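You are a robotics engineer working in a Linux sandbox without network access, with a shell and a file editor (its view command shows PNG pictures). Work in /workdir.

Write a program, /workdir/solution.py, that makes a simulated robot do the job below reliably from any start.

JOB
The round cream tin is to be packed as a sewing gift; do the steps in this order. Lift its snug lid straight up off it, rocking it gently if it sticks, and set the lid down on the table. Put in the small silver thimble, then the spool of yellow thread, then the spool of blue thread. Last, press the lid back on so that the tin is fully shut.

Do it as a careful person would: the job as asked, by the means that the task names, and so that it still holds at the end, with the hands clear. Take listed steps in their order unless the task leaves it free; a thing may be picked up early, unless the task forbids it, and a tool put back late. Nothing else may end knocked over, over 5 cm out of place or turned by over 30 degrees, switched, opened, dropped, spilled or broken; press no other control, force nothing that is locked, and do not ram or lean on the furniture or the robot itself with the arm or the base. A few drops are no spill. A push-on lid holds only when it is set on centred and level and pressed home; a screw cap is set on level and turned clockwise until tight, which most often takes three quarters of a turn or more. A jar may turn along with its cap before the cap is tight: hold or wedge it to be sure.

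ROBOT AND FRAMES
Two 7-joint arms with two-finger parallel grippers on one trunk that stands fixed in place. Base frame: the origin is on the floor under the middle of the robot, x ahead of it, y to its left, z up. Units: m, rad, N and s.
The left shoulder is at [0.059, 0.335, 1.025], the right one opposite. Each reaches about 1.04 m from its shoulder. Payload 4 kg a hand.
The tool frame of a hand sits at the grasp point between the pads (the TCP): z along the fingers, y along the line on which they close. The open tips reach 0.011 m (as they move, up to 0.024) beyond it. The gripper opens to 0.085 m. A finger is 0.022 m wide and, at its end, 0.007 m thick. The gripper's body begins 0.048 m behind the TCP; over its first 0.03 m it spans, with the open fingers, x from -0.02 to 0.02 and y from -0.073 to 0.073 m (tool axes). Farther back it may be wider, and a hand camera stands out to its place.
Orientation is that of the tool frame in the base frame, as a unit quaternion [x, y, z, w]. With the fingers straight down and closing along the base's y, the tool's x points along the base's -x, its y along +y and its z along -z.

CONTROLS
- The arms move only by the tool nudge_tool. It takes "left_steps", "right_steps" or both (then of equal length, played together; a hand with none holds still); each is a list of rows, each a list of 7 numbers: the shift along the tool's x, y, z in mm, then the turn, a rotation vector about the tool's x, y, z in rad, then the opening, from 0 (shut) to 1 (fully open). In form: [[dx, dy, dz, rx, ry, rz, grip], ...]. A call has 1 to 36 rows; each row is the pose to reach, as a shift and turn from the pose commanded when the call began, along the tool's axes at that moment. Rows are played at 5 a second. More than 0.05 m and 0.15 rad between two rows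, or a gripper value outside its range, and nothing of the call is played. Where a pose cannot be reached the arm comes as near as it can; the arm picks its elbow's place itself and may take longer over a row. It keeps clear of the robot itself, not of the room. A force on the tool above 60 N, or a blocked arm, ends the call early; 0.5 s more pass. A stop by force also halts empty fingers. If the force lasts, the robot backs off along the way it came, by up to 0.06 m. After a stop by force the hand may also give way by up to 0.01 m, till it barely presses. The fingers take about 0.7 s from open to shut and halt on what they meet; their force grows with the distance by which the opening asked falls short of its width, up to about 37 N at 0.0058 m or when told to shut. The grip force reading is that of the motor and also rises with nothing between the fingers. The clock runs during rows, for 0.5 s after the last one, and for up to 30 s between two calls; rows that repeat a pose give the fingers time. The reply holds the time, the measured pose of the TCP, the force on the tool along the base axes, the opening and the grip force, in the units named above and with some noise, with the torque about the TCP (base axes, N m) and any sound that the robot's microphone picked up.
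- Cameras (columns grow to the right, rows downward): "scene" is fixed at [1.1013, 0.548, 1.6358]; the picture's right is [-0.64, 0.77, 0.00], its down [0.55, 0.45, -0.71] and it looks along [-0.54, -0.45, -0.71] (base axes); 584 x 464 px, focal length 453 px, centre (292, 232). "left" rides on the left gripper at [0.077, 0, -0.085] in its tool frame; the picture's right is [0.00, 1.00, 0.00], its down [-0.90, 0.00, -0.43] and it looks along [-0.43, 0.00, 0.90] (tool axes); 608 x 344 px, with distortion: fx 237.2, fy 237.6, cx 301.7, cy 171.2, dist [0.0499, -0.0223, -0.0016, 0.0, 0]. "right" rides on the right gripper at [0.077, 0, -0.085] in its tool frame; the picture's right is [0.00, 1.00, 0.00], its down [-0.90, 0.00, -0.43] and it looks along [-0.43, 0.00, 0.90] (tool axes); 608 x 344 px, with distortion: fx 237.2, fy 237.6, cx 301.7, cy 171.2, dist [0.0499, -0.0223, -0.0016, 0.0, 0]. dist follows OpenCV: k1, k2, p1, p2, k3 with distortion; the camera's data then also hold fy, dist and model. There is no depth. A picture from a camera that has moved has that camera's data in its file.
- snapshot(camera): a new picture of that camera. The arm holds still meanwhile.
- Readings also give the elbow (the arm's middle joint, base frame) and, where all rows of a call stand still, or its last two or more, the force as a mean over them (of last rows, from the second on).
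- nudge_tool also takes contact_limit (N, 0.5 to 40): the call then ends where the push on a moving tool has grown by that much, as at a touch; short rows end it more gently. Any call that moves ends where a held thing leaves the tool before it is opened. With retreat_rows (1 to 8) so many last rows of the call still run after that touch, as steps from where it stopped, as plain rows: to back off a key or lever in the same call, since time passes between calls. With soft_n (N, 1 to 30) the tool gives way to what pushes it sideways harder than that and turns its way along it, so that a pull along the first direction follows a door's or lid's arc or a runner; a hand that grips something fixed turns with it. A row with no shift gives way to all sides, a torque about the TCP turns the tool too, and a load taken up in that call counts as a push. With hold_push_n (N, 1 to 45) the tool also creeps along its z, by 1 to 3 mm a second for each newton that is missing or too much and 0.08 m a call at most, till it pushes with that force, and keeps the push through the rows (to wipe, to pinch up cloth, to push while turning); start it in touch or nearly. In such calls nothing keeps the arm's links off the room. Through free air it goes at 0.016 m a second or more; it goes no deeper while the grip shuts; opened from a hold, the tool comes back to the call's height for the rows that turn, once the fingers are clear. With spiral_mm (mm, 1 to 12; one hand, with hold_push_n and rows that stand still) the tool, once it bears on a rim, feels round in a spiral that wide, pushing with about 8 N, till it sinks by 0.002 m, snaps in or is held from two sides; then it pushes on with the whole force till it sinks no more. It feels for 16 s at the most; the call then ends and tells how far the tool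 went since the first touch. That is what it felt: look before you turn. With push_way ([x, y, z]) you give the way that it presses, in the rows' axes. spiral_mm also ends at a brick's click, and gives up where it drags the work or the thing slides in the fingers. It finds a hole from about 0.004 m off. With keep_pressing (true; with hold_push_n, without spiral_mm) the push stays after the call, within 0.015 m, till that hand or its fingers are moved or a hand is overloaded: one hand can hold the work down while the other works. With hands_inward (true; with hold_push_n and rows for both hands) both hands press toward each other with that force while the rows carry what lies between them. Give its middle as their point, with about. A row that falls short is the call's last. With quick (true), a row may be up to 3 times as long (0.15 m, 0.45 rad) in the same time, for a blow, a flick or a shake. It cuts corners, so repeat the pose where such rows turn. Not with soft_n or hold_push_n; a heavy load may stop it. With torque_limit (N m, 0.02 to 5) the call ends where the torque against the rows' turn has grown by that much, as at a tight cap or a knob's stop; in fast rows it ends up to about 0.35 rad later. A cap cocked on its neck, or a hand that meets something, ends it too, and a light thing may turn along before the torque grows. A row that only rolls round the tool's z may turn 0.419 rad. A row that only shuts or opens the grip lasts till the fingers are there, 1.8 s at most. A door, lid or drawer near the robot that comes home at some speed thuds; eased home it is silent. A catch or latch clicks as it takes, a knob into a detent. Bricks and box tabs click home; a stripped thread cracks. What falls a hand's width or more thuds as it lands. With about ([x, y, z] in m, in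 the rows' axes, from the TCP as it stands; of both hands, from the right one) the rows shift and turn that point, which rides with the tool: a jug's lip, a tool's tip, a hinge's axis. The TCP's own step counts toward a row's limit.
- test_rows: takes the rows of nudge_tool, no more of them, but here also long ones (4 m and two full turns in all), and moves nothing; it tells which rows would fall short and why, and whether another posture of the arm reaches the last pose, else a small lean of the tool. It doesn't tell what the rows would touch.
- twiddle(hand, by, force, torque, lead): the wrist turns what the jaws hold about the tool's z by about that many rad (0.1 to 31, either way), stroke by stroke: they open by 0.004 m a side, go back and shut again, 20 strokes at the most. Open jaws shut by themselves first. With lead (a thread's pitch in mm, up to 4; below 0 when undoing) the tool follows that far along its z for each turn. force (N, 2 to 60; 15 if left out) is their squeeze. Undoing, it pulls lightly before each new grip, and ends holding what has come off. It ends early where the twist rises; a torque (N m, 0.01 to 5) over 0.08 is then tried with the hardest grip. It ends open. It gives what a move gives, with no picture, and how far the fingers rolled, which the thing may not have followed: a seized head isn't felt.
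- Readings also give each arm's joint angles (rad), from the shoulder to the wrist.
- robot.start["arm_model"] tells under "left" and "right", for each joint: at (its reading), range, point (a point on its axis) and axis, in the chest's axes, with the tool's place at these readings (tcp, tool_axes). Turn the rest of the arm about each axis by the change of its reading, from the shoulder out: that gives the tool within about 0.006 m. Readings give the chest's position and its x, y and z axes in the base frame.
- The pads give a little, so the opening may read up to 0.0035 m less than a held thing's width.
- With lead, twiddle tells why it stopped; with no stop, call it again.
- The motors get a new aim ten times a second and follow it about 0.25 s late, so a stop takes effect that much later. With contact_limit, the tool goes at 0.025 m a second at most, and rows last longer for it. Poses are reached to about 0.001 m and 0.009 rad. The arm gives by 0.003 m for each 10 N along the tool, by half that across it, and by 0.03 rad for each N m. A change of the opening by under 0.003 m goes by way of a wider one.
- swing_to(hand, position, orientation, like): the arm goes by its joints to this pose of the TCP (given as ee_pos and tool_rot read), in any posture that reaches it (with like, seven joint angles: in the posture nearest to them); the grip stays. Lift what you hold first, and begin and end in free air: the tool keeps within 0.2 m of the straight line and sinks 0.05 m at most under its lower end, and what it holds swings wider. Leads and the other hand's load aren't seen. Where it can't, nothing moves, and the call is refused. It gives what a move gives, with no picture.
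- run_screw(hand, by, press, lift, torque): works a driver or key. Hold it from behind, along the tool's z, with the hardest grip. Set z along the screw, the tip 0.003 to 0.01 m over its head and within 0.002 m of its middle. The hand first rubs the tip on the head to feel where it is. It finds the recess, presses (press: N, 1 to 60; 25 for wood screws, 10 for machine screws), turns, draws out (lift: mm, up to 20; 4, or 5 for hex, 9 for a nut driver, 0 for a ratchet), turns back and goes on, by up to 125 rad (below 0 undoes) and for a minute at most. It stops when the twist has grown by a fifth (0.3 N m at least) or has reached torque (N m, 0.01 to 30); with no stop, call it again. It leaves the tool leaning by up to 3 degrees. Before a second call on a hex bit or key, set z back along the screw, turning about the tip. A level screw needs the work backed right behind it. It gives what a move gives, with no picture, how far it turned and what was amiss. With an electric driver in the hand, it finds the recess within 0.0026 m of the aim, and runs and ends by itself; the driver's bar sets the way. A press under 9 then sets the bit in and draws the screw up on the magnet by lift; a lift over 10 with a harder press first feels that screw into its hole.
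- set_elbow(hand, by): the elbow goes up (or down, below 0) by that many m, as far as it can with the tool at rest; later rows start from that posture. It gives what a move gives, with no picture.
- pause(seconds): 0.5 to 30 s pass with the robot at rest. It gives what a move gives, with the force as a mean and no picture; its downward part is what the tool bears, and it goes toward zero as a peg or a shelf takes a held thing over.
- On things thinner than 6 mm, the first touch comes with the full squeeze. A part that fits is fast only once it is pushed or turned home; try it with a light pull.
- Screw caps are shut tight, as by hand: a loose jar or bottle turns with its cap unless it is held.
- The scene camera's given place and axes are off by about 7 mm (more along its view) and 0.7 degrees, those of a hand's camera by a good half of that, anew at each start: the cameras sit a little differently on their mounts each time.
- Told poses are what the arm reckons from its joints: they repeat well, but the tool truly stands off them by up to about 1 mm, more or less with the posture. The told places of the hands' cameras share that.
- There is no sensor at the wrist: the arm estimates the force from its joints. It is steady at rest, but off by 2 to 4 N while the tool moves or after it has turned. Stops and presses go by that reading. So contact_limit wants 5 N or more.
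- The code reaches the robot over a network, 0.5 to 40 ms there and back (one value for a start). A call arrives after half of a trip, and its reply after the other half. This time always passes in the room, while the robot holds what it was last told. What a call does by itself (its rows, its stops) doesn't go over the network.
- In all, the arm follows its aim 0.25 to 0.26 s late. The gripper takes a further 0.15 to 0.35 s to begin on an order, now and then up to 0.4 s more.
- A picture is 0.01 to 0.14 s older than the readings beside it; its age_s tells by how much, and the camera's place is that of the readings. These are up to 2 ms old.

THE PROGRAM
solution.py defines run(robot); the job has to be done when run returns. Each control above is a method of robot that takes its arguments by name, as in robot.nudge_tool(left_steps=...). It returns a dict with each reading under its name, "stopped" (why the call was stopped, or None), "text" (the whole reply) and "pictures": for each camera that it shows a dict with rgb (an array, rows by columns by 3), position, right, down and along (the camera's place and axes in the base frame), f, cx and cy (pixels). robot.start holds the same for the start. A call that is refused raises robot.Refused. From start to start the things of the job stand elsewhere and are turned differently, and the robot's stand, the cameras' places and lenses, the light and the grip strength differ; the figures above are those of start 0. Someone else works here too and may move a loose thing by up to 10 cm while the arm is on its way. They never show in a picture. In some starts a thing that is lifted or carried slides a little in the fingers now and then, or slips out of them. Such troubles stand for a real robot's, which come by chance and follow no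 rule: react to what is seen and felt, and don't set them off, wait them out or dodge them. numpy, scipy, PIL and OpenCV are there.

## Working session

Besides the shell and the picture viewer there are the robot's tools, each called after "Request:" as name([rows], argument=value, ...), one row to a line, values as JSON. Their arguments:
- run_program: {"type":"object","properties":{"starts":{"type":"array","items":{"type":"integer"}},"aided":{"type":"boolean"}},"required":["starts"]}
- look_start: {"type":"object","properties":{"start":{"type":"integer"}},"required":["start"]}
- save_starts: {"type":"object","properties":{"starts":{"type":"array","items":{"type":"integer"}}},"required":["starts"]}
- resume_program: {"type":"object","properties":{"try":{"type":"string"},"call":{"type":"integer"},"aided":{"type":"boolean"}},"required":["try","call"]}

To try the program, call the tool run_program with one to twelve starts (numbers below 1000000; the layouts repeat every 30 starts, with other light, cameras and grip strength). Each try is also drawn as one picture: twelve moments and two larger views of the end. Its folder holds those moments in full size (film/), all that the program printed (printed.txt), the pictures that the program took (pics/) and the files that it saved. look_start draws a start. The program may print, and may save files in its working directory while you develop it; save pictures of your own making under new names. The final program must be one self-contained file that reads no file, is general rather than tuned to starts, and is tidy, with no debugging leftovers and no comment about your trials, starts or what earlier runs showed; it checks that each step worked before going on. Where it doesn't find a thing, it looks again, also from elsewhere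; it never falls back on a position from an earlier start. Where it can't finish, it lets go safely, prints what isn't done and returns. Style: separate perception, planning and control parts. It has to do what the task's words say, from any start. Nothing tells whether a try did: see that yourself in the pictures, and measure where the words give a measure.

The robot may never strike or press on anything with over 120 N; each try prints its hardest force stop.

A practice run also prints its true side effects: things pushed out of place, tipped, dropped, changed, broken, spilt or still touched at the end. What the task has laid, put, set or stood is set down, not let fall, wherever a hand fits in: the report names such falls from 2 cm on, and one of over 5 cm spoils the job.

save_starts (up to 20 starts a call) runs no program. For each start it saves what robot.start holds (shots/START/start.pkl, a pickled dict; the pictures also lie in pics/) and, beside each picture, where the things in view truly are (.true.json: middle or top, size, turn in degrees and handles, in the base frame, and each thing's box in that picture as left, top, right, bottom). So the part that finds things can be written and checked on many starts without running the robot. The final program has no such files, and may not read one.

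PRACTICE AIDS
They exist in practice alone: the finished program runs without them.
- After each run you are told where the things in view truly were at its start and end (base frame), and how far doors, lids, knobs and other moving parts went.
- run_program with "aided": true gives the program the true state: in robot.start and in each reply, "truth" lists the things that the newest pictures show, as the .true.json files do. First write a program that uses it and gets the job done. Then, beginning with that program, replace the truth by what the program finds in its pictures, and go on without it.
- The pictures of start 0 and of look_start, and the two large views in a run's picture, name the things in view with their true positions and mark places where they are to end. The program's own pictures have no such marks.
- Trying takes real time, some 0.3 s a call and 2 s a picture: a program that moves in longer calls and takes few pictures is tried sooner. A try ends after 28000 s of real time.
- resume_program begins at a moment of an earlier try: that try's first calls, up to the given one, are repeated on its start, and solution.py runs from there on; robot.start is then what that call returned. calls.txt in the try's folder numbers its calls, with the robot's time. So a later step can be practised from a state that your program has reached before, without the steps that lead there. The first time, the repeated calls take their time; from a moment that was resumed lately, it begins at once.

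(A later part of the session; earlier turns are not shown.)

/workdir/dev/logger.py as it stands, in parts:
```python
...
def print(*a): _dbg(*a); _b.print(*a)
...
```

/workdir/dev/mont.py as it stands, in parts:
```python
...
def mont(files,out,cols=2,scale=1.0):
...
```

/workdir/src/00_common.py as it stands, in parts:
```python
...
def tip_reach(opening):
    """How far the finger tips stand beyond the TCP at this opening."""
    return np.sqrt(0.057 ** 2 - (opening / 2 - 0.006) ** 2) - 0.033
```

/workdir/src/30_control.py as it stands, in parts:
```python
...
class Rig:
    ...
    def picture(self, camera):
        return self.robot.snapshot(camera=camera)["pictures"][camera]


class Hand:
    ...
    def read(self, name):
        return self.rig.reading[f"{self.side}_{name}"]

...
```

```bash
cd /workdir; cat src/30_control.py; cat dev/aided_job.py; cat dev/logger.py; cat dev/mont.py
```

```text
# =============================================================================
# Control
# =============================================================================

ROW_TIME = 0.2
MAX_ROWS = 36
FAST, STEADY, SLOW, CREEP = 0.22, 0.15, 0.06, 0.015
TURN_SPEED = 0.65
TOUCH_FORCE = 6.0
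PLAIN_POSTURE = [-0.3, 0.5, -0.4, 1.6, 0.2, 1.1, 2.5]


class Rig:
    """The robot and its latest readings."""

    def __init__(self, robot):
        self.robot = robot
        self.reading = robot.start
        self.sounds = []

    def act(self, control, **arguments):
        """Call a control; True if it ran to its end."""
        self.reading = getattr(self.robot, control)(**arguments)
        self.sounds += [line for line in self.reading["text"].splitlines() if line.startswith("heard")]
        return not self.reading["stopped"] and "out of reach" not in self.reading["text"]

    def heard(self, sound):
        return any(sound in line for line in self.sounds)

    def picture(self, camera):
        return self.robot.snapshot(camera=camera)["pictures"][camera]


class Hand:
    """Moves one hand through poses. Rows count from the commanded pose, so that is tracked here."""

    def __init__(self, rig, side):
        self.rig, self.side = rig, side
        self.aim = (self.tcp, self.rotation)
        self.grip = min(self.opening / FULL_OPENING, 1.0)
        camera_way = self.rotation.apply([-1.0, 0.0, 0.0])
        twist = twist_of(side, self.point, np.arctan2(camera_way[1], camera_way[0]))
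        self.pose = Pose(self.point, yaw_for(side, self.point, (twist + 1.0) % (2 * np.pi) - 1.0))

    def read(self, name):
        return self.rig.reading[f"{self.side}_{name}"]

    @property
    def tcp(self):
        return np.array(self.read("ee_pos"))

    @property
    def rotation(self):
        return Rotation.from_quat(self.read("tool_rot"))

    @property
    def point(self):
        return self.tcp + self.rotation.apply(PINCH_DEPTH * UP)

    @property
    def opening(self):
        return self.read("opening")

    @property
    def upward_force(self):
        return self.read("force")[2]

    def nudge(self, rows, **options):
        return self.rig.act("nudge_tool", **{f"{self.side}_steps": rows}, **options)

    def untangle(self):
        """If the shoulder or wrist is turned over, near a joint's end, swing into the plain posture."""
        joints = self.read("joint angles")
        if joints[1] > 0 and joints[5] > 0 and max(abs(joints[0]), abs(joints[2])) < 1.8 and joints[6] > 0:
            return
        tcp, rotation = tool_frame(self.side, self.pose)
        self.rig.act("swing_to", hand=self.side, position=tcp.tolist(),
                     orientation=rotation.as_quat().tolist(), like=PLAIN_POSTURE)
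        self.aim = (self.tcp, self.rotation)

    def path_to(self, goal, speed, eased):
        start = self.pose
        swing = abs(goal.yaw - start.yaw) + abs(goal.pitch - start.pitch)
        count = max(np.linalg.norm(goal.point - start.point) / speed, swing / TURN_SPEED) / ROW_TIME
        count = int(np.ceil(count + 1e-6)) + 2 * eased
        while True:
            rows = np.arange(count)
            pace = np.minimum(np.minimum(rows + 0.7, count - rows - 0.3), 2.4) if eased else np.ones(count)
            path = [Pose(*(a + share * (b - a) for a, b in zip(start, goal))) for share in np.cumsum(pace) / pace.sum()]
            frames = [self.aim] + [tool_frame(self.side, pose) for pose in path]
            if count > 200 or all(np.linalg.norm(b[0] - a[0]) < 0.048 and (a[1].inv() * b[1]).magnitude() < 0.145
                                  for a, b in zip(frames, frames[1:])):
                return path
            count += 1

    def play(self, path, **options):
        """Play one call's worth of poses; False if it was stopped on the way."""
        origin, back = self.aim[0], self.aim[1].inv()
        frames = [tool_frame(self.side, pose) for pose in path]
        rows = [np.r_[1000 * back.apply(tcp - origin), (back * rotation).as_rotvec(), self.grip].tolist()
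                for tcp, rotation in frames]
        if self.nudge(rows, **options):
            self.aim, self.pose = frames[-1], path[-1]
            return True
        misses = [np.linalg.norm(tcp - self.tcp) + 0.1 * (rotation.inv() * self.rotation).magnitude()
                  for tcp, rotation in frames]
        nearest = int(np.argmin(misses))
        turning = (back * frames[-1][1]).magnitude() > 0.01 or (back * self.rotation).magnitude() > 0.03
        self.aim = (self.tcp, self.rotation if turning else frames[-1][1])
        self.pose = path[nearest].at(self.point)
        return False

    def move(self, goal, speed=FAST, opening=None):
        """Go straight to a pose; False if something stopped the hand."""
        if opening is not None:
            self.grip = opening / FULL_OPENING
        path = self.path_to(goal, speed, eased=True)
        return all(self.play(path[first:first + MAX_ROWS]) for first in range(0, len(path), MAX_ROWS))

    def feel(self, goal, speed=CREEP, force=TOUCH_FORCE):
        """Creep toward a pose; True if the hand met something before it got there."""
        path = self.path_to(goal, speed, eased=False)
        return not all(self.play(path[first:first + MAX_ROWS], contact_limit=force)
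                       for first in range(0, len(path), MAX_ROWS))

    def set_fingers(self, opening):
        self.grip = opening / FULL_OPENING
        self.nudge([[0.0] * 6 + [self.grip]])

    def rest(self):
        """Stand still for a moment, which gives a steady force reading."""
        self.nudge([[0.0] * 6 + [self.grip]] * 3)

def run(robot):
    rig=Rig(robot); H={s:Hand(rig,s) for s in SIDES}
    def T(name): return [t for t in robot.truth if t['name']==name]
    def foot(t): return at_height(t['centre'],t['foot_top_z'][0])
    sp=T('thread spool')
    pos={THIMBLE:foot(T('thimble')[0]),YELLOW_SPOOL:foot(sp[0]),BLUE_SPOOL:foot(sp[1])}
    def locate(kind):
        c=T('thimble' if kind is THIMBLE else 'thread spool')
        c=[t for t in c if all(flat_distance(t['centre'],pos[k])>0.006 for k in pos if k is not kind)]
        if not c: return Item(kind,pos[kind])
        t=min(c,key=lambda t:flat_distance(t['centre'],pos[kind]))
        if flat_distance(t['centre'],pos[kind])>0.003: print('MOVED',kind.name,pos[kind],t)
        pos[kind]=foot(t)
        return Item(kind,pos[kind])
    state={'tin':foot(T('button tin')[0])}; state['lid']=at_height(state['tin'],LID_HOME_Z)
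    def upd(k,n):
        if T(n):
            f=foot(T(n)[0])
            if flat_distance(f,state[k])>0.003: print('MOVED',k,state[k],f)
            state[k]=f
        return state[k]
    tin=lambda:upd('tin','button tin'); lid=lambda:upd('lid','lid')
    t0=tin()
    rest={s:Pose(np.array([t0[0]-0.12,t0[1]+{'left':0.33,'right':-0.38}[s],1.03]),0,0.25) for s in SIDES}
    rest={s:p._replace(yaw=TWIST_SIGN[s]*max(0,TWIST_SIGN[s]*yaw_for(s,p.point,TWIST_MARGIN))) for s,p in rest.items()}
    for s in SIDES:
        H[s].move(rest[s]); q=H[s].read('joint angles'); H[s].untangle()
        if q!=H[s].read('joint angles'): print('SWING',q,H[s].read('joint angles'),H[s].tcp,H[s].aim[0],rig.reading['time'])
    for c in ('left','right','scene'): rig.picture(c)
    items=[locate(k) for k in PACKING_ORDER]
    gx,gy=np.meshgrid(np.arange(-0.1,0.1,0.01),np.arange(-0.9,0.5,0.01)); gx=gx.ravel();gy=gy.ravel()
    margins=np.min([gx+0.17,0.14-gx,0.55-gy],axis=0)-LID_RADIUS
    side,spot=plan_parking(np.c_[gx+t0[0],gy+t0[1],gx*0+TABLE_Z],margins,tin(),items)
    pitch=knob_pitch(side,[tin(),spot]); _dbg('park',side,spot,pitch)
    def use(s):
        o=H['left' if s=='right' else 'right']
        if np.linalg.norm(o.pose.point-rest[o.side].point)>0.01: o.move(rest[o.side]); rig.picture(o.side)
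        return H[s]
    def other(h): return 'left' if h.side=='right' else 'right'
    def take_lid(h):
        for i in range(3):
            g=knob_grasp(h.side,lid(),pitch)
            h.move(g.at_z(max(g.point[2]+0.06,CARRY_Z+0.01)),opening=0.06); rig.picture(h.side)
            g=knob_grasp(h.side,lid(),pitch)
            h.move(g.raised(0.02),STEADY,opening=0.04); rig.picture(h.side)
            if flat_distance(g.point,lid())<0.003: break
        h.move(g,SLOW); h.set_fingers(0); rig.picture(h.side)
        h.move(g.raised(0.02),CREEP); rig.picture(other(h))
        return g.point[2]-state['lid'][2]
    h=use(side); hg=take_lid(h)
    h.move(h.pose.at_z(LID_CARRY_Z+hg),SLOW); rig.picture(h.side);rig.picture('scene')
    g=knob_grasp(side,spot,pitch)
    h.move(g.at_z(LID_CARRY_Z+hg),STEADY); rig.picture(h.side)
    if h.opening<0.005: print('LOST lid'); rig.picture('scene'); h.move(h.pose.raised(0.06),opening=0.085);rig.picture(h.side); return
    h.move(g.raised(0.012),SLOW); h.feel(g.raised(-0.008)); h.set_fingers(0.045); state['lid']=spot
    h.move(g.at_z(CARRY_Z),STEADY); rig.picture(h.side); rig.picture('scene')
    packed=[]
    for n,kind in enumerate(PACKING_ORDER):
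        def obst(k): return tin_obstacles(tin())+lid_obstacles(lid())+[o for j in PACKING_ORDER if j is not k for o in item_obstacles(Item(j,pos[j]))]
        s,g=plan_grasp(locate(kind),tin(),obst(kind)); h=use(s)
        _dbg('grasp',kind.name,s,g)
        for i in range(3):
            h.move(g.at_z(CARRY_Z),opening=0.06); rig.picture(s)
            s,g=plan_grasp(locate(kind),tin(),obst(kind),[s])
            h.move(g.at_z(CARRY_Z))
            h.move(g.at_z(TABLE_Z+kind.length+0.02),STEADY,opening=approach_opening(kind)); rig.picture(s)
            if flat_distance(g.point,locate(kind).foot)<0.003: break
            h.move(g.at_z(CARRY_Z))
        h.move(g,SLOW); rig.picture(s); h.set_fingers(0); rig.picture(s)
        h.move(g.at_z(CARRY_Z),STEADY); rig.picture(s)
        buttons=[Obstacle(tin()+[x,y,0],0.011,0.788) for x,y in ((0.01,0.05),(-0.035,0.04),(0.045,0.03),(0.055,-0.01),(0.03,-0.05))]
        later=[]
        for k in PACKING_ORDER[n+1:]:
            s2,g2=plan_grasp(Item(k,pos[k]),tin(),obst(k)); later.append((s2,Item(k,pos[k]),g2.pitch))
        slot=plan_slot(s,Item(kind,pos[kind]),g.pitch,tin(),tin_obstacles(tin())+buttons+packed,later); _dbg('slot',slot.point-tin(),slot)
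        if h.opening>0.005: h.move(slot.at_z(CARRY_Z),STEADY); rig.picture(s)
        _dbg('BUTTONS',[np.round(np.array(t['centre'])-tin(),3)[:2].tolist() for t in T('button')])
        if h.opening>0.005: h.move(slot.raised(0.01),SLOW)
        if h.opening<0.005:
            print('LOST',kind.name); rig.picture('scene'); h.move(h.pose.at_z(0.95),opening=0.085);rig.picture(s);h.move(rest[s]);rig.picture(s); locate(kind); continue
        h.feel(slot.raised(-0.006)); h.set_fingers(release_opening(kind)); pos[kind]=at_height(slot.point,TIN_FLOOR_Z); rig.picture(s)
        h.move(slot.at_z(TIN_RIM_Z),SLOW);rig.picture(s); h.move(slot.at(at_height(tin(),0.93)),opening=0.06); rig.picture(s)
        packed+=item_obstacles(locate(kind))
    h=use(side)
    h.move(knob_grasp(side,at_height(tin(),LID_CARRY_Z+0.01),pitch),opening=0.085); rig.picture(side); rig.picture('scene')
    hg=take_lid(h)
    h.move(h.pose.at_z(LID_CARRY_Z+hg),STEADY); rig.picture(h.side)
    g=knob_grasp(side,at_height(tin(),LID_HOME_Z),pitch)
    h.move(g.at_z(LID_CARRY_Z+hg),STEADY); rig.picture(other(h));rig.picture('scene'); rig.picture(h.side)
    if h.opening<0.005: print('LOST lid'); rig.picture('scene'); h.move(h.pose.raised(0.06),opening=0.085);rig.picture(h.side); return
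    off=at_height(np.array(T('lid')[0]['centre'])-h.point,0); _dbg('off',off,T('lid'))
    g=knob_grasp(side,at_height(tin(),LID_HOME_Z)-off,pitch)
    h.move(g.raised(0.022),SLOW); h.feel(g.raised(0.004)); rig.picture(side); h.set_fingers(0.036)
    if h.point[2]<g.point[2]+0.006: h.feel(g.raised(-0.025),force=22)
    rig.picture(side)
    h.move(g.raised(0.06),STEADY); rig.picture(side); rig.picture(other(h)); print('END',T('lid')[0]['foot_top_z'])
    print('SOUNDS',rig.sounds)

import json as _json, sys as _sys, time as _time
import builtins as _b
_lines=[]
def _dbg(*a): _lines.append(' '.join(str(x) for x in a))
def print(*a): _dbg(*a); _b.print(*a)
class _Logged:
    def __init__(s,robot):
        s._r=robot; s.start=robot.start; s.Refused=robot.Refused; s.log=[]; s.last=robot.start; s.truth=robot.start.get('truth',[]); s.n=0; s.known={}; s.cpu=_time.process_time()
        s.note(robot.start,'start',None)
    def where(s):
        f=_sys._getframe(2); names=[]
        while f and f.f_code.co_name not in('run','_run'):
            if f.f_code.co_name not in ('act','nudge','play','<genexpr>','picture','call','<listcomp>','<dictcomp>','follow','look','note'): names.append(f.f_code.co_name)
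            f=f.f_back
        return '<'.join(names[:3])
    def note(s,r,name,cam):
        s.log.append(dict(n=s.n,call=name,cam=cam,tag=s.where(),truth=r.get('truth'),reading={k:v for k,v in s.last.items() if k.startswith(('left_','right_','time'))}))
    def __getattr__(s,name):
        def call(**kw):
            cpu=_time.process_time()-s.cpu
            r=getattr(s._r,name)(**kw); s.n+=1
            s.truth=r.get('truth',s.truth)
            if 'time' in r:
                s.last=r
                ch=''
                for t in r.get('truth',[]):
                    if t['name'] in('lid','button tin','thimble','thread spool','button'):
                        key=(t['name'],tuple(t['centre']),t.get('tilt'))
                        if key not in s.known: s.known[key]=1; ch+=' %s%s/%s'%(t['name'].split()[-1],t['centre'],t.get('tilt'))
                for k in ('left','right'):
                    if k+'_steps' in kw:
                        extra=[x for x in r['text'].split('\n') if not x.startswith(('left_','right_','left joints','right joints','chest','time','stopped'))]
                        _dbg('  #%d'%s.n,r['time'],('cpu%.1f'%cpu if cpu>0.5 else ''),s.where(),k[0].upper(),r[k+'_ee_pos'],'F',r[k+'_force'],'o',r[k+'_opening'],'q7',r[k+'_joint angles'][6],(r['stopped'] or '').replace('the force on the tool changed by as much as was asked','TOUCH').split(';')[0],extra or '',ch)
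            elif name=='snapshot':
                s.note(r,name,kw['camera']); _dbg('  #%d'%s.n,('cpu%.1f'%cpu if cpu>0.5 else ''),'snap',len(s.log)-1,kw['camera'],s.log[-1]['tag'])
            s.cpu=_time.process_time()
            return r
        return call
_run=run
def run(robot):
    r=_Logged(robot)
    try: _run(r)
    finally: _json.dump(r.log,open('log.json','w')); open('trace.txt','w').write('\n'.join(_lines)+'\n')
import sys,cv2,numpy as np,os
def mont(files,out,cols=2,scale=1.0):
    ims=[]
    for f in files:
        im=cv2.imread(f) if isinstance(f,str) else f.copy()
        im=cv2.resize(im,None,fx=scale,fy=scale,interpolation=cv2.INTER_CUBIC if scale>1 else cv2.INTER_AREA)
        if isinstance(f,str): cv2.putText(im,'/'.join(f.split('/')[1:]).replace('pics/','')[:-4],(3,14),0,0.45,(0,255,0),1)
        ims.append(im)
    h=max(i.shape[0] for i in ims);w=max(i.shape[1] for i in ims)
    rows=-(-len(ims)//cols);M=np.zeros((rows*h,cols*w,3),np.uint8)
    for k,i in enumerate(ims): M[k//cols*h:k//cols*h+i.shape[0],k%cols*w:k%cols*w+i.shape[1]]=i
    cv2.imwrite(out,M)
if __name__=='__main__': mont(sys.argv[4:],sys.argv[1],int(sys.argv[2]),float(sys.argv[3]))
```

```bash
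cd /workdir; ls runs/009_start2/pics | grep png | tr '\n' ' '; grep snap runs/009_start2/trace.txt | head -70; python dev/mont.py v/a.png 2 1 $(ls runs/009_start2/pics/*.png | head -12)
```

```text
000_left.png 000_right.png 000_scene.png 003_left.png 004_right.png 005_scene.png 007_left.png 009_left.png 013_left.png 015_right.png 017_left.png 018_scene.png 020_left.png 026_left.png 027_scene.png 029_left.png 032_left.png 035_left.png 037_left.png 039_left.png 042_left.png 047_left.png 049_left.png 051_left.png 054_left.png 056_right.png 059_right.png 062_right.png 064_right.png 066_right.png 069_right.png 074_right.png 076_right.png 078_right.png 081_right.png 084_right.png 086_right.png 089_right.png 091_right.png 094_right.png 099_right.png 101_right.png 103_right.png 106_right.png 108_left.png 109_scene.png 111_left.png 113_left.png 117_left.png 119_right.png 121_left.png 124_right.png 125_scene.png 126_left.png 129_left.png 133_left.png 135_left.png 136_right.png   #3  snap 1 left 
  #4  snap 2 right 
  #5  snap 3 scene 
  #7  snap 4 left take_lid
  #9  snap 5 left take_lid
  #12  snap 6 left take_lid
  #14  snap 7 right take_lid
  #16  snap 8 left 
  #17  snap 9 scene 
  #19  snap 10 left 
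  #24  snap 11 left 
  #25  snap 12 scene 
  #27  snap 13 left 
  #30  snap 14 left 
  #32  snap 15 left 
  #34  snap 16 left 
  #36  snap 17 left 
  #38  snap 18 left 
  #42  snap 19 left 
  #44  snap 20 left 
  #46  snap 21 left 
  #48  snap 22 left use
  #50  snap 23 right 
  #53  snap 24 right 
  #55  snap 25 right 
  #57  snap 26 right 
  #59  snap 27 right 
  #61  snap 28 right 
  #65  snap 29 right 
  #67  snap 30 right 
  #69  snap 31 right 
  #71  snap 32 right 
  #74  snap 33 right 
  #76  snap 34 right 
  #78  snap 35 right 
  #80  snap 36 right 
  #82  snap 37 right 
  #86  snap 38 right 
  #88  snap 39 right 
  #90  snap 40 right 
  #92  snap 41 right use
  #94  snap 42 left 
  #95  snap 43 scene 
  #97  snap 44 left take_lid
  #99  snap 45 left take_lid
  #102  snap 46 left take_lid
  #104  snap 47 right take_lid
  #106  snap 48 left 
  #108  snap 49 right 
  #109  snap 50 scene 
  #110  snap 51 left 
  #113  snap 52 left 
  #115 126.5  feel L [0.6371, -0.0001, 0.8904] F [0.8, 1.6, -1.1] o 0.0508 q7 2.737 stopped in row 10 (left hand): TOUCH ['heard: snap'] 
  #116  snap 53 left 
  #118  snap 54 left 
  #119  snap 55 right 
SOUNDS ['heard: pop', 'heard: snap']
```

View /workdir/v/a.png

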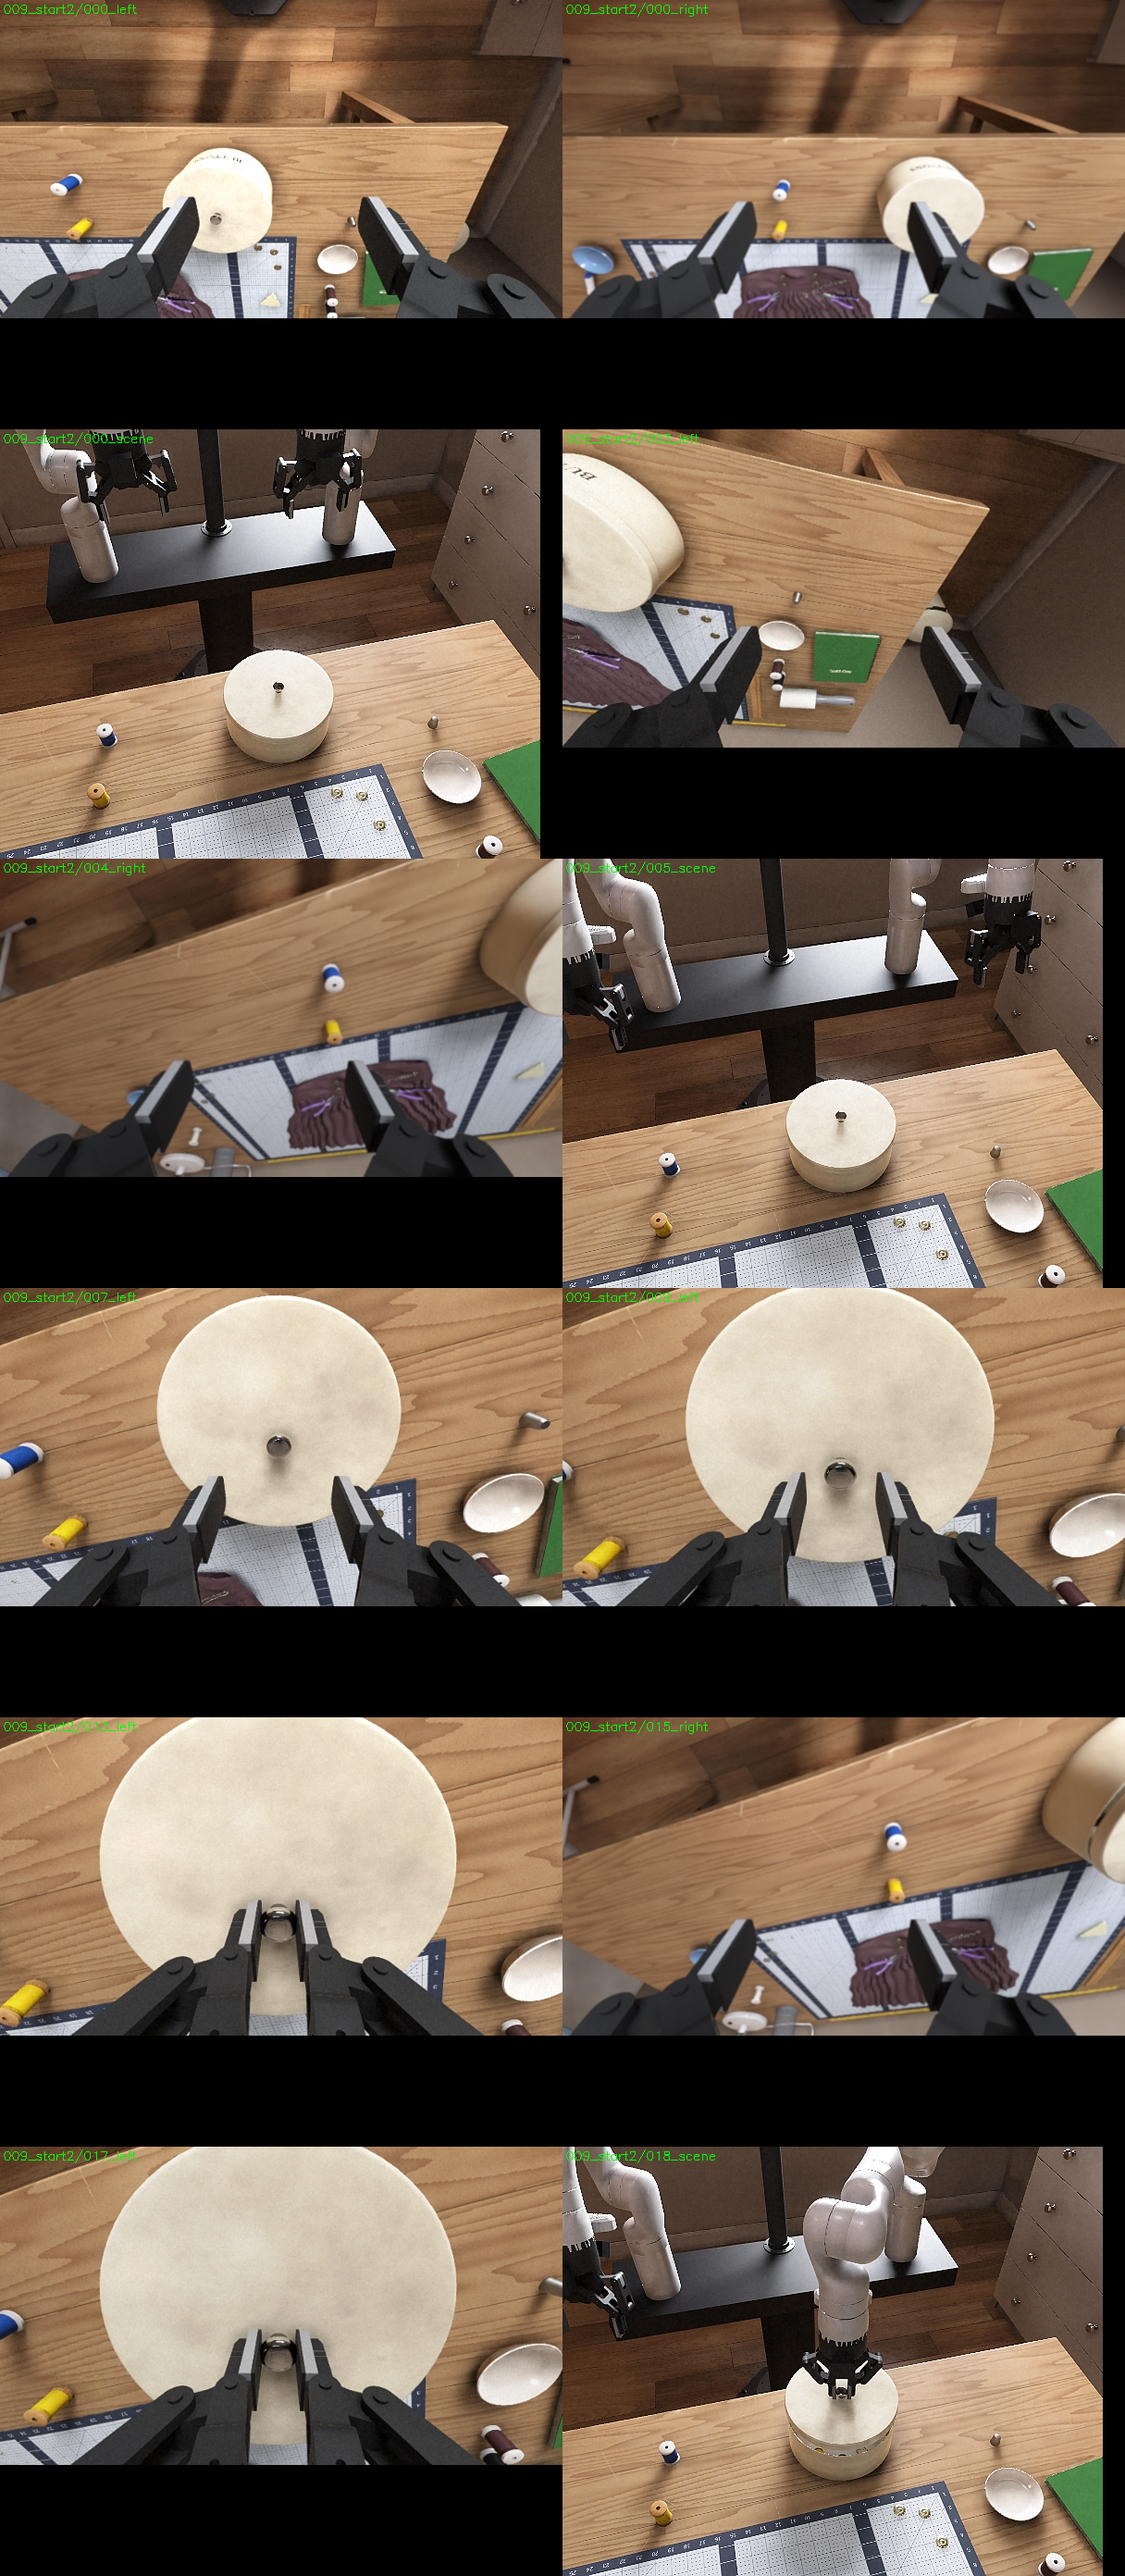

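```bash
cd /workdir; cat runs/009_start2/pics/029_left.json; echo; python - <<'E'
import json
l=json.load(open('runs/009_start2/log.json'))
print(l[13]['reading']); 
for t in l[13]['truth']: print(t)
E
ls shots/3 shots/3/pics; cat shots/3/pics/*left.true.json | head -c 900
```

```text
{"position": [0.651, 0.27, 1.0047], "right": [-0.1878, 0.9822, -0.0001], "down": [0.8858, 0.1694, 0.4321], "along": [0.4244, 0.0811, -0.9019], "f": 237.2, "cx": 301.7, "cy": 171.2, "fy": 237.6, "dist": [0.0499, -0.0223, -0.0016, 0.0, 0], "model": "radial", "age_s": 0.02}
{'time': 27.7, 'left_ee_pos': [0.7271, 0.2846, 0.9198], 'left_tool_rot': [-0.094, 0.996, 0.0, 0.002], 'left_force': [-0.8, 0.9, 0.3], 'left_torque': [0.04, -0.27, -0.06], 'left_opening': 0.0605, 'left_grasp_force': 0.1, 'left_joint angles': [-0.014, 1.019, -0.298, 0.635, 0.255, 1.506, 2.793], 'left_elbow': [0.4168, 0.3409, 1.247], 'right_ee_pos': [0.5168, -0.3791, 1.0438], 'right_tool_rot': [0.154, 0.98, -0.019, 0.123], 'right_force': [1.3, -2.3, 0.7], 'right_torque': [0.24, 0.23, 0.17], 'right_opening': 0.0851, 'right_grasp_force': 0.0, 'right_joint angles': [-0.641, 0.279, -0.738, 1.651, 0.316, 1.063, 2.648], 'right_elbow': [0.1449, -0.4023, 1.4308]}
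{'name': 'button tin', 'centre': [0.64, 0.0, 0.822], 'size': [0.196, 0.196, 0.085], 'yaw': -90.0, 'tilt': 0, 'foot_top_z': [0.78, 0.865]}
{'name': 'thimble', 'centre': [0.727, 0.284, 0.791], 'size': [0.018, 0.018, 0.022], 'yaw': 125.0, 'tilt': 0, 'foot_top_z': [0.78, 0.802]}
{'name': 'thread spool', 'centre': [0.732, -0.335, 0.801], 'size': [0.028, 0.028, 0.043], 'yaw': 151.0, 'tilt': 0, 'foot_top_z': [0.78, 0.823]}
{'name': 'thread spool', 'centre': [0.616, -0.318, 0.801], 'size': [0.028, 0.028, 0.043], 'yaw': 68.0, 'tilt': 0, 'foot_top_z': [0.78, 0.823]}
{'name': 'white dish', 'centre': [0.84, 0.26, 0.79], 'size': [0.1, 0.098, 0.02], 'yaw': -90.0, 'tilt': 0, 'foot_top_z': [0.78, 0.8]}
{'name': 'lid', 'centre': [0.61, 0.41, 0.797], 'size': [0.202, 0.202, 0.034], 'yaw': -52.0, 'tilt': 0, 'foot_top_z': [0.78, 0.814], 'handles': [[0.61, 0.41, 0.809]]}
{'name': 'spare crest button', 'centre': [0.83, 0.1, 0.785], 'size': [0.021, 0.021, 0.006], 'yaw': -70.0, 'tilt': 180, 'foot_top_z': [0.782, 0.788]}
{'name': 'notebook', 'centre': [0.92, 0.42, 0.786], 'size': [0.155, 0.21, 0.013], 'yaw': -84.0, 'tilt': 0, 'foot_top_z': [0.78, 0.793]}
{'name': 'thread spool', 'centre': [0.97, 0.255, 0.801], 'size': [0.028, 0.028, 0.043], 'yaw': -90.0, 'tilt': 0, 'foot_top_z': [0.78, 0.823]}
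{'name': 'spare crest button', 'centre': [0.885, 0.11, 0.785], 'size': [0.021, 0.021, 0.006], 'yaw': -150.0, 'tilt': 180, 'foot_top_z': [0.782, 0.788]}
{'name': 'spare crest button', 'centre': [0.815, 0.06, 0.785], 'size': [0.021, 0.021, 0.006], 'yaw': 40.0, 'tilt': 180, 'foot_top_z': [0.782, 0.788]}
{'name': 'button', 'centre': [0.65, 0.05, 0.786], 'size': [0.022, 0.021, 0.004], 'yaw': -90.0, 'tilt': 0, 'foot_top_z': [0.784, 0.788]}
{'name': 'button', 'centre': [0.685, 0.03, 0.786], 'size': [0.022, 0.021, 0.004], 'yaw': -57.0, 'tilt': 0, 'foot_top_z': [0.784, 0.788]}
{'name': 'button', 'centre': [0.605, 0.04, 0.786], 'size': [0.022, 0.021, 0.004], 'yaw': 42.0, 'tilt': 0, 'foot_top_z': [0.784, 0.788]}
{'name': 'button', 'centre': [0.695, -0.01, 0.786], 'size': [0.022, 0.021, 0.004], 'yaw': -24.0, 'tilt': 0, 'foot_top_z': [0.784, 0.788]}
{'name': 'thread spool', 'centre': [1.03, 0.26, 0.801], 'size': [0.028, 0.028, 0.043], 'yaw': -90.0, 'tilt': 0, 'foot_top_z': [0.78, 0.823]}
shots/3:
pics
start.pkl

shots/3/pics:
000_left.json
000_left.png
000_left.true.json
000_right.json
000_right.png
000_right.true.json
000_scene.json
000_scene.png
000_scene.true.json
{"time_s": 0.0, "things": [{"name": "button tin", "centre": [0.64, -0.05, 0.822], "size": [0.196, 0.196, 0.085], "yaw": -90.0, "tilt": 0, "foot_top_z": [0.78, 0.865], "box": [144, 167, 246, 239]}, {"name": "thimble", "centre": [0.613, 0.309, 0.791], "size": [0.018, 0.018, 0.022], "yaw": 124.0, "tilt": 0, "foot_top_z": [0.78, 0.802], "box": [368, 197, 379, 208]}, {"name": "thread spool", "centre": [0.661, -0.187, 0.801], "size": [0.028, 0.028, 0.043], "yaw": 65.0, "tilt": 0, "foot_top_z": [0.78, 0.823], "box": [112, 224, 119, 236]}, {"name": "thread spool", "centre": [0.542, -0.232, 0.801], "size": [0.028, 0.028, 0.043],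 "yaw": 114.0, "tilt": 0, "foot_top_z": [0.78, 0.823], "box": [61, 159, 98, 183]}, {"name": "lid", "centre": [0.64, -0.05, 0.868], "size": [0.202, 0.202, 0.034], "yaw": -90.0, "tilt": 0, "foot_top_z": [0.851, 0.885], "handles": [[0.64, -0.05, 0.88]], "box": [117, 183, 239,
```

```bash
cd /workdir; python - <<'E'
import json,glob,pickle,numpy as np
from scipy.spatial.transform import Rotation as R
for s in list(range(0,40,3)):
    d=pickle.load(open(f'shots/{s}/start.pkl','rb'))
    o=[]
    for c in ('left','right','scene'):
        p=d['pictures'][c]
        o.append((p['rgb'].shape[:2],round(p['f']),p.get('dist'),p.get('model')))
    r=R.from_quat(d['left_tool_rot']);p=d['pictures']['left']
    print(s,o[0],o[2],np.round(r.inv().apply(np.array(p['position'])-d['left_ee_pos']),4),np.round(r.inv().apply(p['along']),3))
E
```

```text
0 ((344, 608), 237, array([ 0.0499, -0.0223, -0.0016,  0.    ,  0.    ]), 'radial') ((464, 584), 453, None, None) [ 0.0765 -0.0003 -0.0854] [-0.431 -0.     0.902]
3 ((344, 608), 237, array([ 0.0499, -0.0223, -0.0016,  0.    ,  0.    ]), 'radial') ((464, 584), 618, None, None) [ 0.0768 -0.0005 -0.0854] [-0.43  -0.001  0.903]
6 ((344, 608), 237, array([ 0.0499, -0.0223, -0.0016,  0.    ,  0.    ]), 'radial') ((464, 584), 581, None, None) [ 0.0771  0.0001 -0.0854] [-0.431 -0.001  0.902]
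9 ((344, 608), 237, array([ 0.0499, -0.0223, -0.0016,  0.    ,  0.    ]), 'radial') ((464, 584), 583, None, None) [ 0.0774 -0.0001 -0.0854] [-0.431  0.     0.902]
12 ((344, 608), 237, array([ 0.0499, -0.0223, -0.0016,  0.    ,  0.    ]), 'radial') ((464, 584), 435, None, None) [ 0.0764  0.0001 -0.0855] [-0.431  0.001  0.902]
15 ((344, 608), 237, array([ 0.0499, -0.0223, -0.0016,  0.    ,  0.    ]), 'radial') ((464, 584), 501, None, None) [ 0.077  -0.0001 -0.0858] [-0.431 -0.     0.902]
18 ((344, 608), 237, array([ 0.0499, -0.0223, -0.0016,  0.    ,  0.    ]), 'radial') ((464, 584), 637, None, None) [ 0.0766 -0.0004 -0.0855] [-0.431  0.001  0.902]
21 ((344, 608), 237, array([ 0.0499, -0.0223, -0.0016,  0.    ,  0.    ]), 'radial') ((464, 584), 472, None, None) [ 0.0762  0.0003 -0.0855] [-0.431 -0.     0.902]
24 ((344, 608), 237, array([ 0.0499, -0.0223, -0.0016,  0.    ,  0.    ]), 'radial') ((464, 584), 508, None, None) [ 0.0762  0.0001 -0.0854] [-0.429 -0.001  0.903]
27 ((344, 608), 237, array([ 0.0499, -0.0223, -0.0016,  0.    ,  0.    ]), 'radial') ((464, 584), 516, None, None) [ 0.0765 -0.0006 -0.0856] [-0.432  0.     0.902]
30 ((344, 608), 237, array([ 0.0499, -0.0223, -0.0016,  0.    ,  0.    ]), 'radial') ((464, 584), 502, None, None) [ 0.077  -0.0003 -0.0855] [-0.431 -0.001  0.902]
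33 ((344, 608), 237, array([ 0.0499, -0.0223, -0.0016,  0.    ,  0.    ]), 'radial') ((464, 584), 575, None, None) [ 0.0772  0.0005 -0.0853] [-0.43  -0.002  0.903]
36 ((344, 608), 237, array([ 0.0499, -0.0223, -0.0016,  0.    ,  0.    ]), 'radial') ((464, 584), 594, None, None) [ 0.0766  0.0002 -0.0851] [-0.43  -0.001  0.903]
39 ((344, 608), 237, array([ 0.0499, -0.0223, -0.0016,  0.    ,  0.    ]), 'radial') ((464, 584), 561, None, None) [ 0.0763  0.0001 -0.0852] [-0.43   0.001  0.903]
```

```bash
cd /workdir; cat > src/10_view.py <<'E'

# =============================================================================
# Perception: cameras
# =============================================================================

MOUNT_PLACE = np.array([0.0766, 0.0, -0.0854])
MOUNT_AXES = np.array([[0.0, 1.0, 0.0], [-0.9026, 0.0, -0.4305], [-0.4305, 0.0, 0.9026]])


class View:
    """A picture together with the geometry of its camera."""

    def __init__(self, picture):
        self.rgb = np.asarray(picture["rgb"], np.float32)
        self.position = np.array(picture["position"], float)
        self.axes = np.array([picture["right"], picture["down"], picture["along"]], float)
        self.focal = np.array([picture["f"], picture.get("fy", picture["f"])], float)
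        self.centre = np.array([picture["cx"], picture["cy"]], float) - 0.5
        self.distortion = np.array(picture.get("dist", np.zeros(5)), float)
        self.clear = np.ones(self.rgb.shape[:2], np.uint8)

    def distorted(self, flat):
        k1, k2, p1, p2, k3 = self.distortion
        x, y = flat[..., 0], flat[..., 1]
        square = np.minimum(x * x + y * y, 2.6)
        gain = 1 + square * (k1 + square * (k2 + square * k3))
        return np.stack([x * gain + 2 * p1 * x * y + p2 * (square + 2 * x * x),
                         y * gain + 2 * p2 * x * y + p1 * (square + 2 * y * y)], axis=-1)

    def project(self, points):
        local = (points - self.position) @ self.axes.T
        flat = np.clip(local[..., :2] / np.maximum(local[..., 2:], 1e-4), -8, 8)
        return self.distorted(flat) * self.focal + self.centre

    def rays(self, pixels):
        flat = seen = (pixels - self.centre) / self.focal
        for _ in range(5):
            flat = flat + seen - self.distorted(flat)
        return flat @ self.axes[:2] + self.axes[2]

    def on_plane(self, pixels, z):
        rays = self.rays(np.asarray(pixels, float))
        return self.position + rays * (z - self.position[2]) / np.minimum(rays[..., 2:], -1e-3)

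    def sees(self, points):
        return sample(self.clear, self.project(points)) > 0.99

    def pixel_size(self, point):
        return (point - self.position) @ self.axes[2] / self.focal[0]


class HandView(View):
    """A view from a hand's camera, corrected by its mount's error, with the fingers blanked out."""

    def __init__(self, picture, opening, mount_error):
        super().__init__(picture)
        self.tool_axes = MOUNT_AXES.T @ self.axes
        self.tcp = self.position - MOUNT_PLACE @ self.tool_axes
        self.position += mount_error @ self.tool_axes
        for block in finger_blocks(opening):
            outline = cv2.convexHull(self.project(self.from_tool(block)).round().astype(np.int32))
            cv2.fillConvexPoly(self.clear, outline, 0)
        self.clear = cv2.erode(self.clear, np.ones((5, 5), np.uint8))

    def from_tool(self, points):
        return self.tcp + points @ self.tool_axes


def finger_blocks(opening):
    """Corners of convex blocks that cover the fingers and their links, in tool axes."""
    gap, tip = opening / 2, tip_reach(opening)
    sections = [(0.0115, [(gap, tip), (gap + 0.008, tip), (gap + 0.008, tip - 0.038), (gap, tip - 0.038)]),
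                (0.0085, [(gap + 0.008, tip - 0.010), (gap + 0.015, tip - 0.012), (gap + 0.017, tip - 0.040)]),
                (0.0195, [(gap + 0.001, tip - 0.044), (gap + 0.008, tip - 0.038), (gap + 0.016, tip - 0.042),
                          (0.022, -0.09), (0.004, -0.09)]),
                (0.0140, [(gap + 0.008, tip - 0.040), (gap + 0.032, tip - 0.044), (gap + 0.038, tip - 0.052),
                          (0.070, -0.09), (0.012, -0.09)])]
    return [np.array([(x, side * y, z) for x in (-half_width, half_width) for y, z in outline])
            for half_width, outline in sections for side in (-1, 1)]


def sample(image, pixels):
    """An image's values at pixels (..., 2) that need not be whole; zero outside it."""
    places = [pixels[..., 1].ravel(), pixels[..., 0].ravel()]
    layers = [ndimage.map_coordinates(layer, places, order=1, output=np.float32)
              for layer in np.moveaxis(np.atleast_3d(image), -1, 0)]
    return np.stack(layers, axis=-1).reshape(pixels.shape[:-1] + image.shape[2:])
E
cat > dev/data.py <<'E'
import json,glob,os,pickle,sys,numpy as np,cv2
sys.path.insert(0,'/workdir/dev')
from mont import mont
def src():
    g={}
    exec(compile(''.join(open(f).read() for f in sorted(glob.glob('/workdir/src/[0-3]*.py'))),'/workdir/all.py','exec'),g)
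    open('/workdir/all.py','w').write(''.join(open(f).read() for f in sorted(glob.glob('/workdir/src/[0-3]*.py'))))
    g.pop('__builtins__'); g.pop('__doc__',None)
    return g
def pic(f):
    p=json.load(open(f[:-4]+'.json')); p['rgb']=cv2.imread(f)[:,:,::-1].copy(); return p
class Shot:
    def __init__(s,f,cam,truth,reading,tag='',k=0):
        s.f,s.cam,s.truth,s.reading,s.tag,s.k=f,cam,truth or [],reading,tag,k
        s.name=f.split('/')[-3].replace('start','')+'/'+f.split('/')[-1][:-4]
    @property
    def pic(s): return pic(s.f)
    @property
    def opening(s): return s.reading.get(s.cam+'_opening')
    def T(s,n): return [t for t in s.truth if t['name']==n]
def load_run(d):
    log=json.load(open(d+'/log.json')); fs=sorted(glob.glob(d+'/pics/*.png'))
    out=[Shot(f,f[:-4].split('_')[-1],log[0]['truth'],log[0]['reading'],'start',0) for f in fs[:3]]
    out+=[Shot(f,e['cam'],e['truth'],e['reading'],e['tag'],k+1) for k,(f,e) in enumerate(zip(fs[3:],log[1:]))]
    return out
def load_shot(n):
    d=f'/workdir/shots/{n}'; r=pickle.load(open(d+'/start.pkl','rb')); r.pop('pictures')
    tr=[]
    for c in('scene','left','right'):
        for t in json.load(open(f'{d}/pics/000_{c}.true.json'))['things']:
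            if not any(u['centre']==t['centre'] for u in tr): tr.append(t)
    return [Shot(f'{d}/pics/000_{c}.png',c,tr,r,'start') for c in('left','right','scene')]
RUNS=[d for d in sorted(glob.glob('/workdir/runs/00[789]*')) if os.path.exists(d+'/log.json') and len(glob.glob(d+'/pics/*.png'))>20]
def bgr(v): return np.ascontiguousarray(np.clip(v.rgb,0,255).astype(np.uint8)[:,:,::-1])
def crop(im,c,half,scale,label=None):
    M=np.array([[scale,0,(half-c[0])*scale],[0,scale,(half-c[1])*scale]],float)
    o=cv2.warpAffine(im,M,(int(2*half*scale),)*2,flags=cv2.INTER_CUBIC)
    if label: cv2.putText(o,label,(2,11),0,0.38,(0,255,0),1)
    return o,(lambda p:(np.asarray(p)*scale+M[:,2]))
def dots(im,px,col=(0,0,255),r=1):
    for p in np.reshape(px,(-1,2)):
        if np.all(np.abs(p)<5000): cv2.circle(im,(int(round(p[0]*16)),int(round(p[1]*16))),r*16,col,-1,cv2.LINE_AA,4)
E
cat > /tmp/t.py <<'E'
import sys; sys.path.insert(0,'dev')
from data import *
globals().update(src())
sh=load_run('runs/009_start2'); ims=[]
for k in (3,6,7,8):
    s=sh[k]; v=HandView(s.pic,s.opening,np.zeros(3)); im=bgr(v); im=(255*(im/255.)**0.6).astype(np.uint8)
    cs,_=cv2.findContours(1-v.clear,cv2.RETR_LIST,cv2.CHAIN_APPROX_NONE); cv2.drawContours(im,cs,-1,(0,255,0),1); ims.append(im[170:])
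mont(ims,'v/a.png',1,2)
E
python /tmp/t.py
```

```text
(no output)
```

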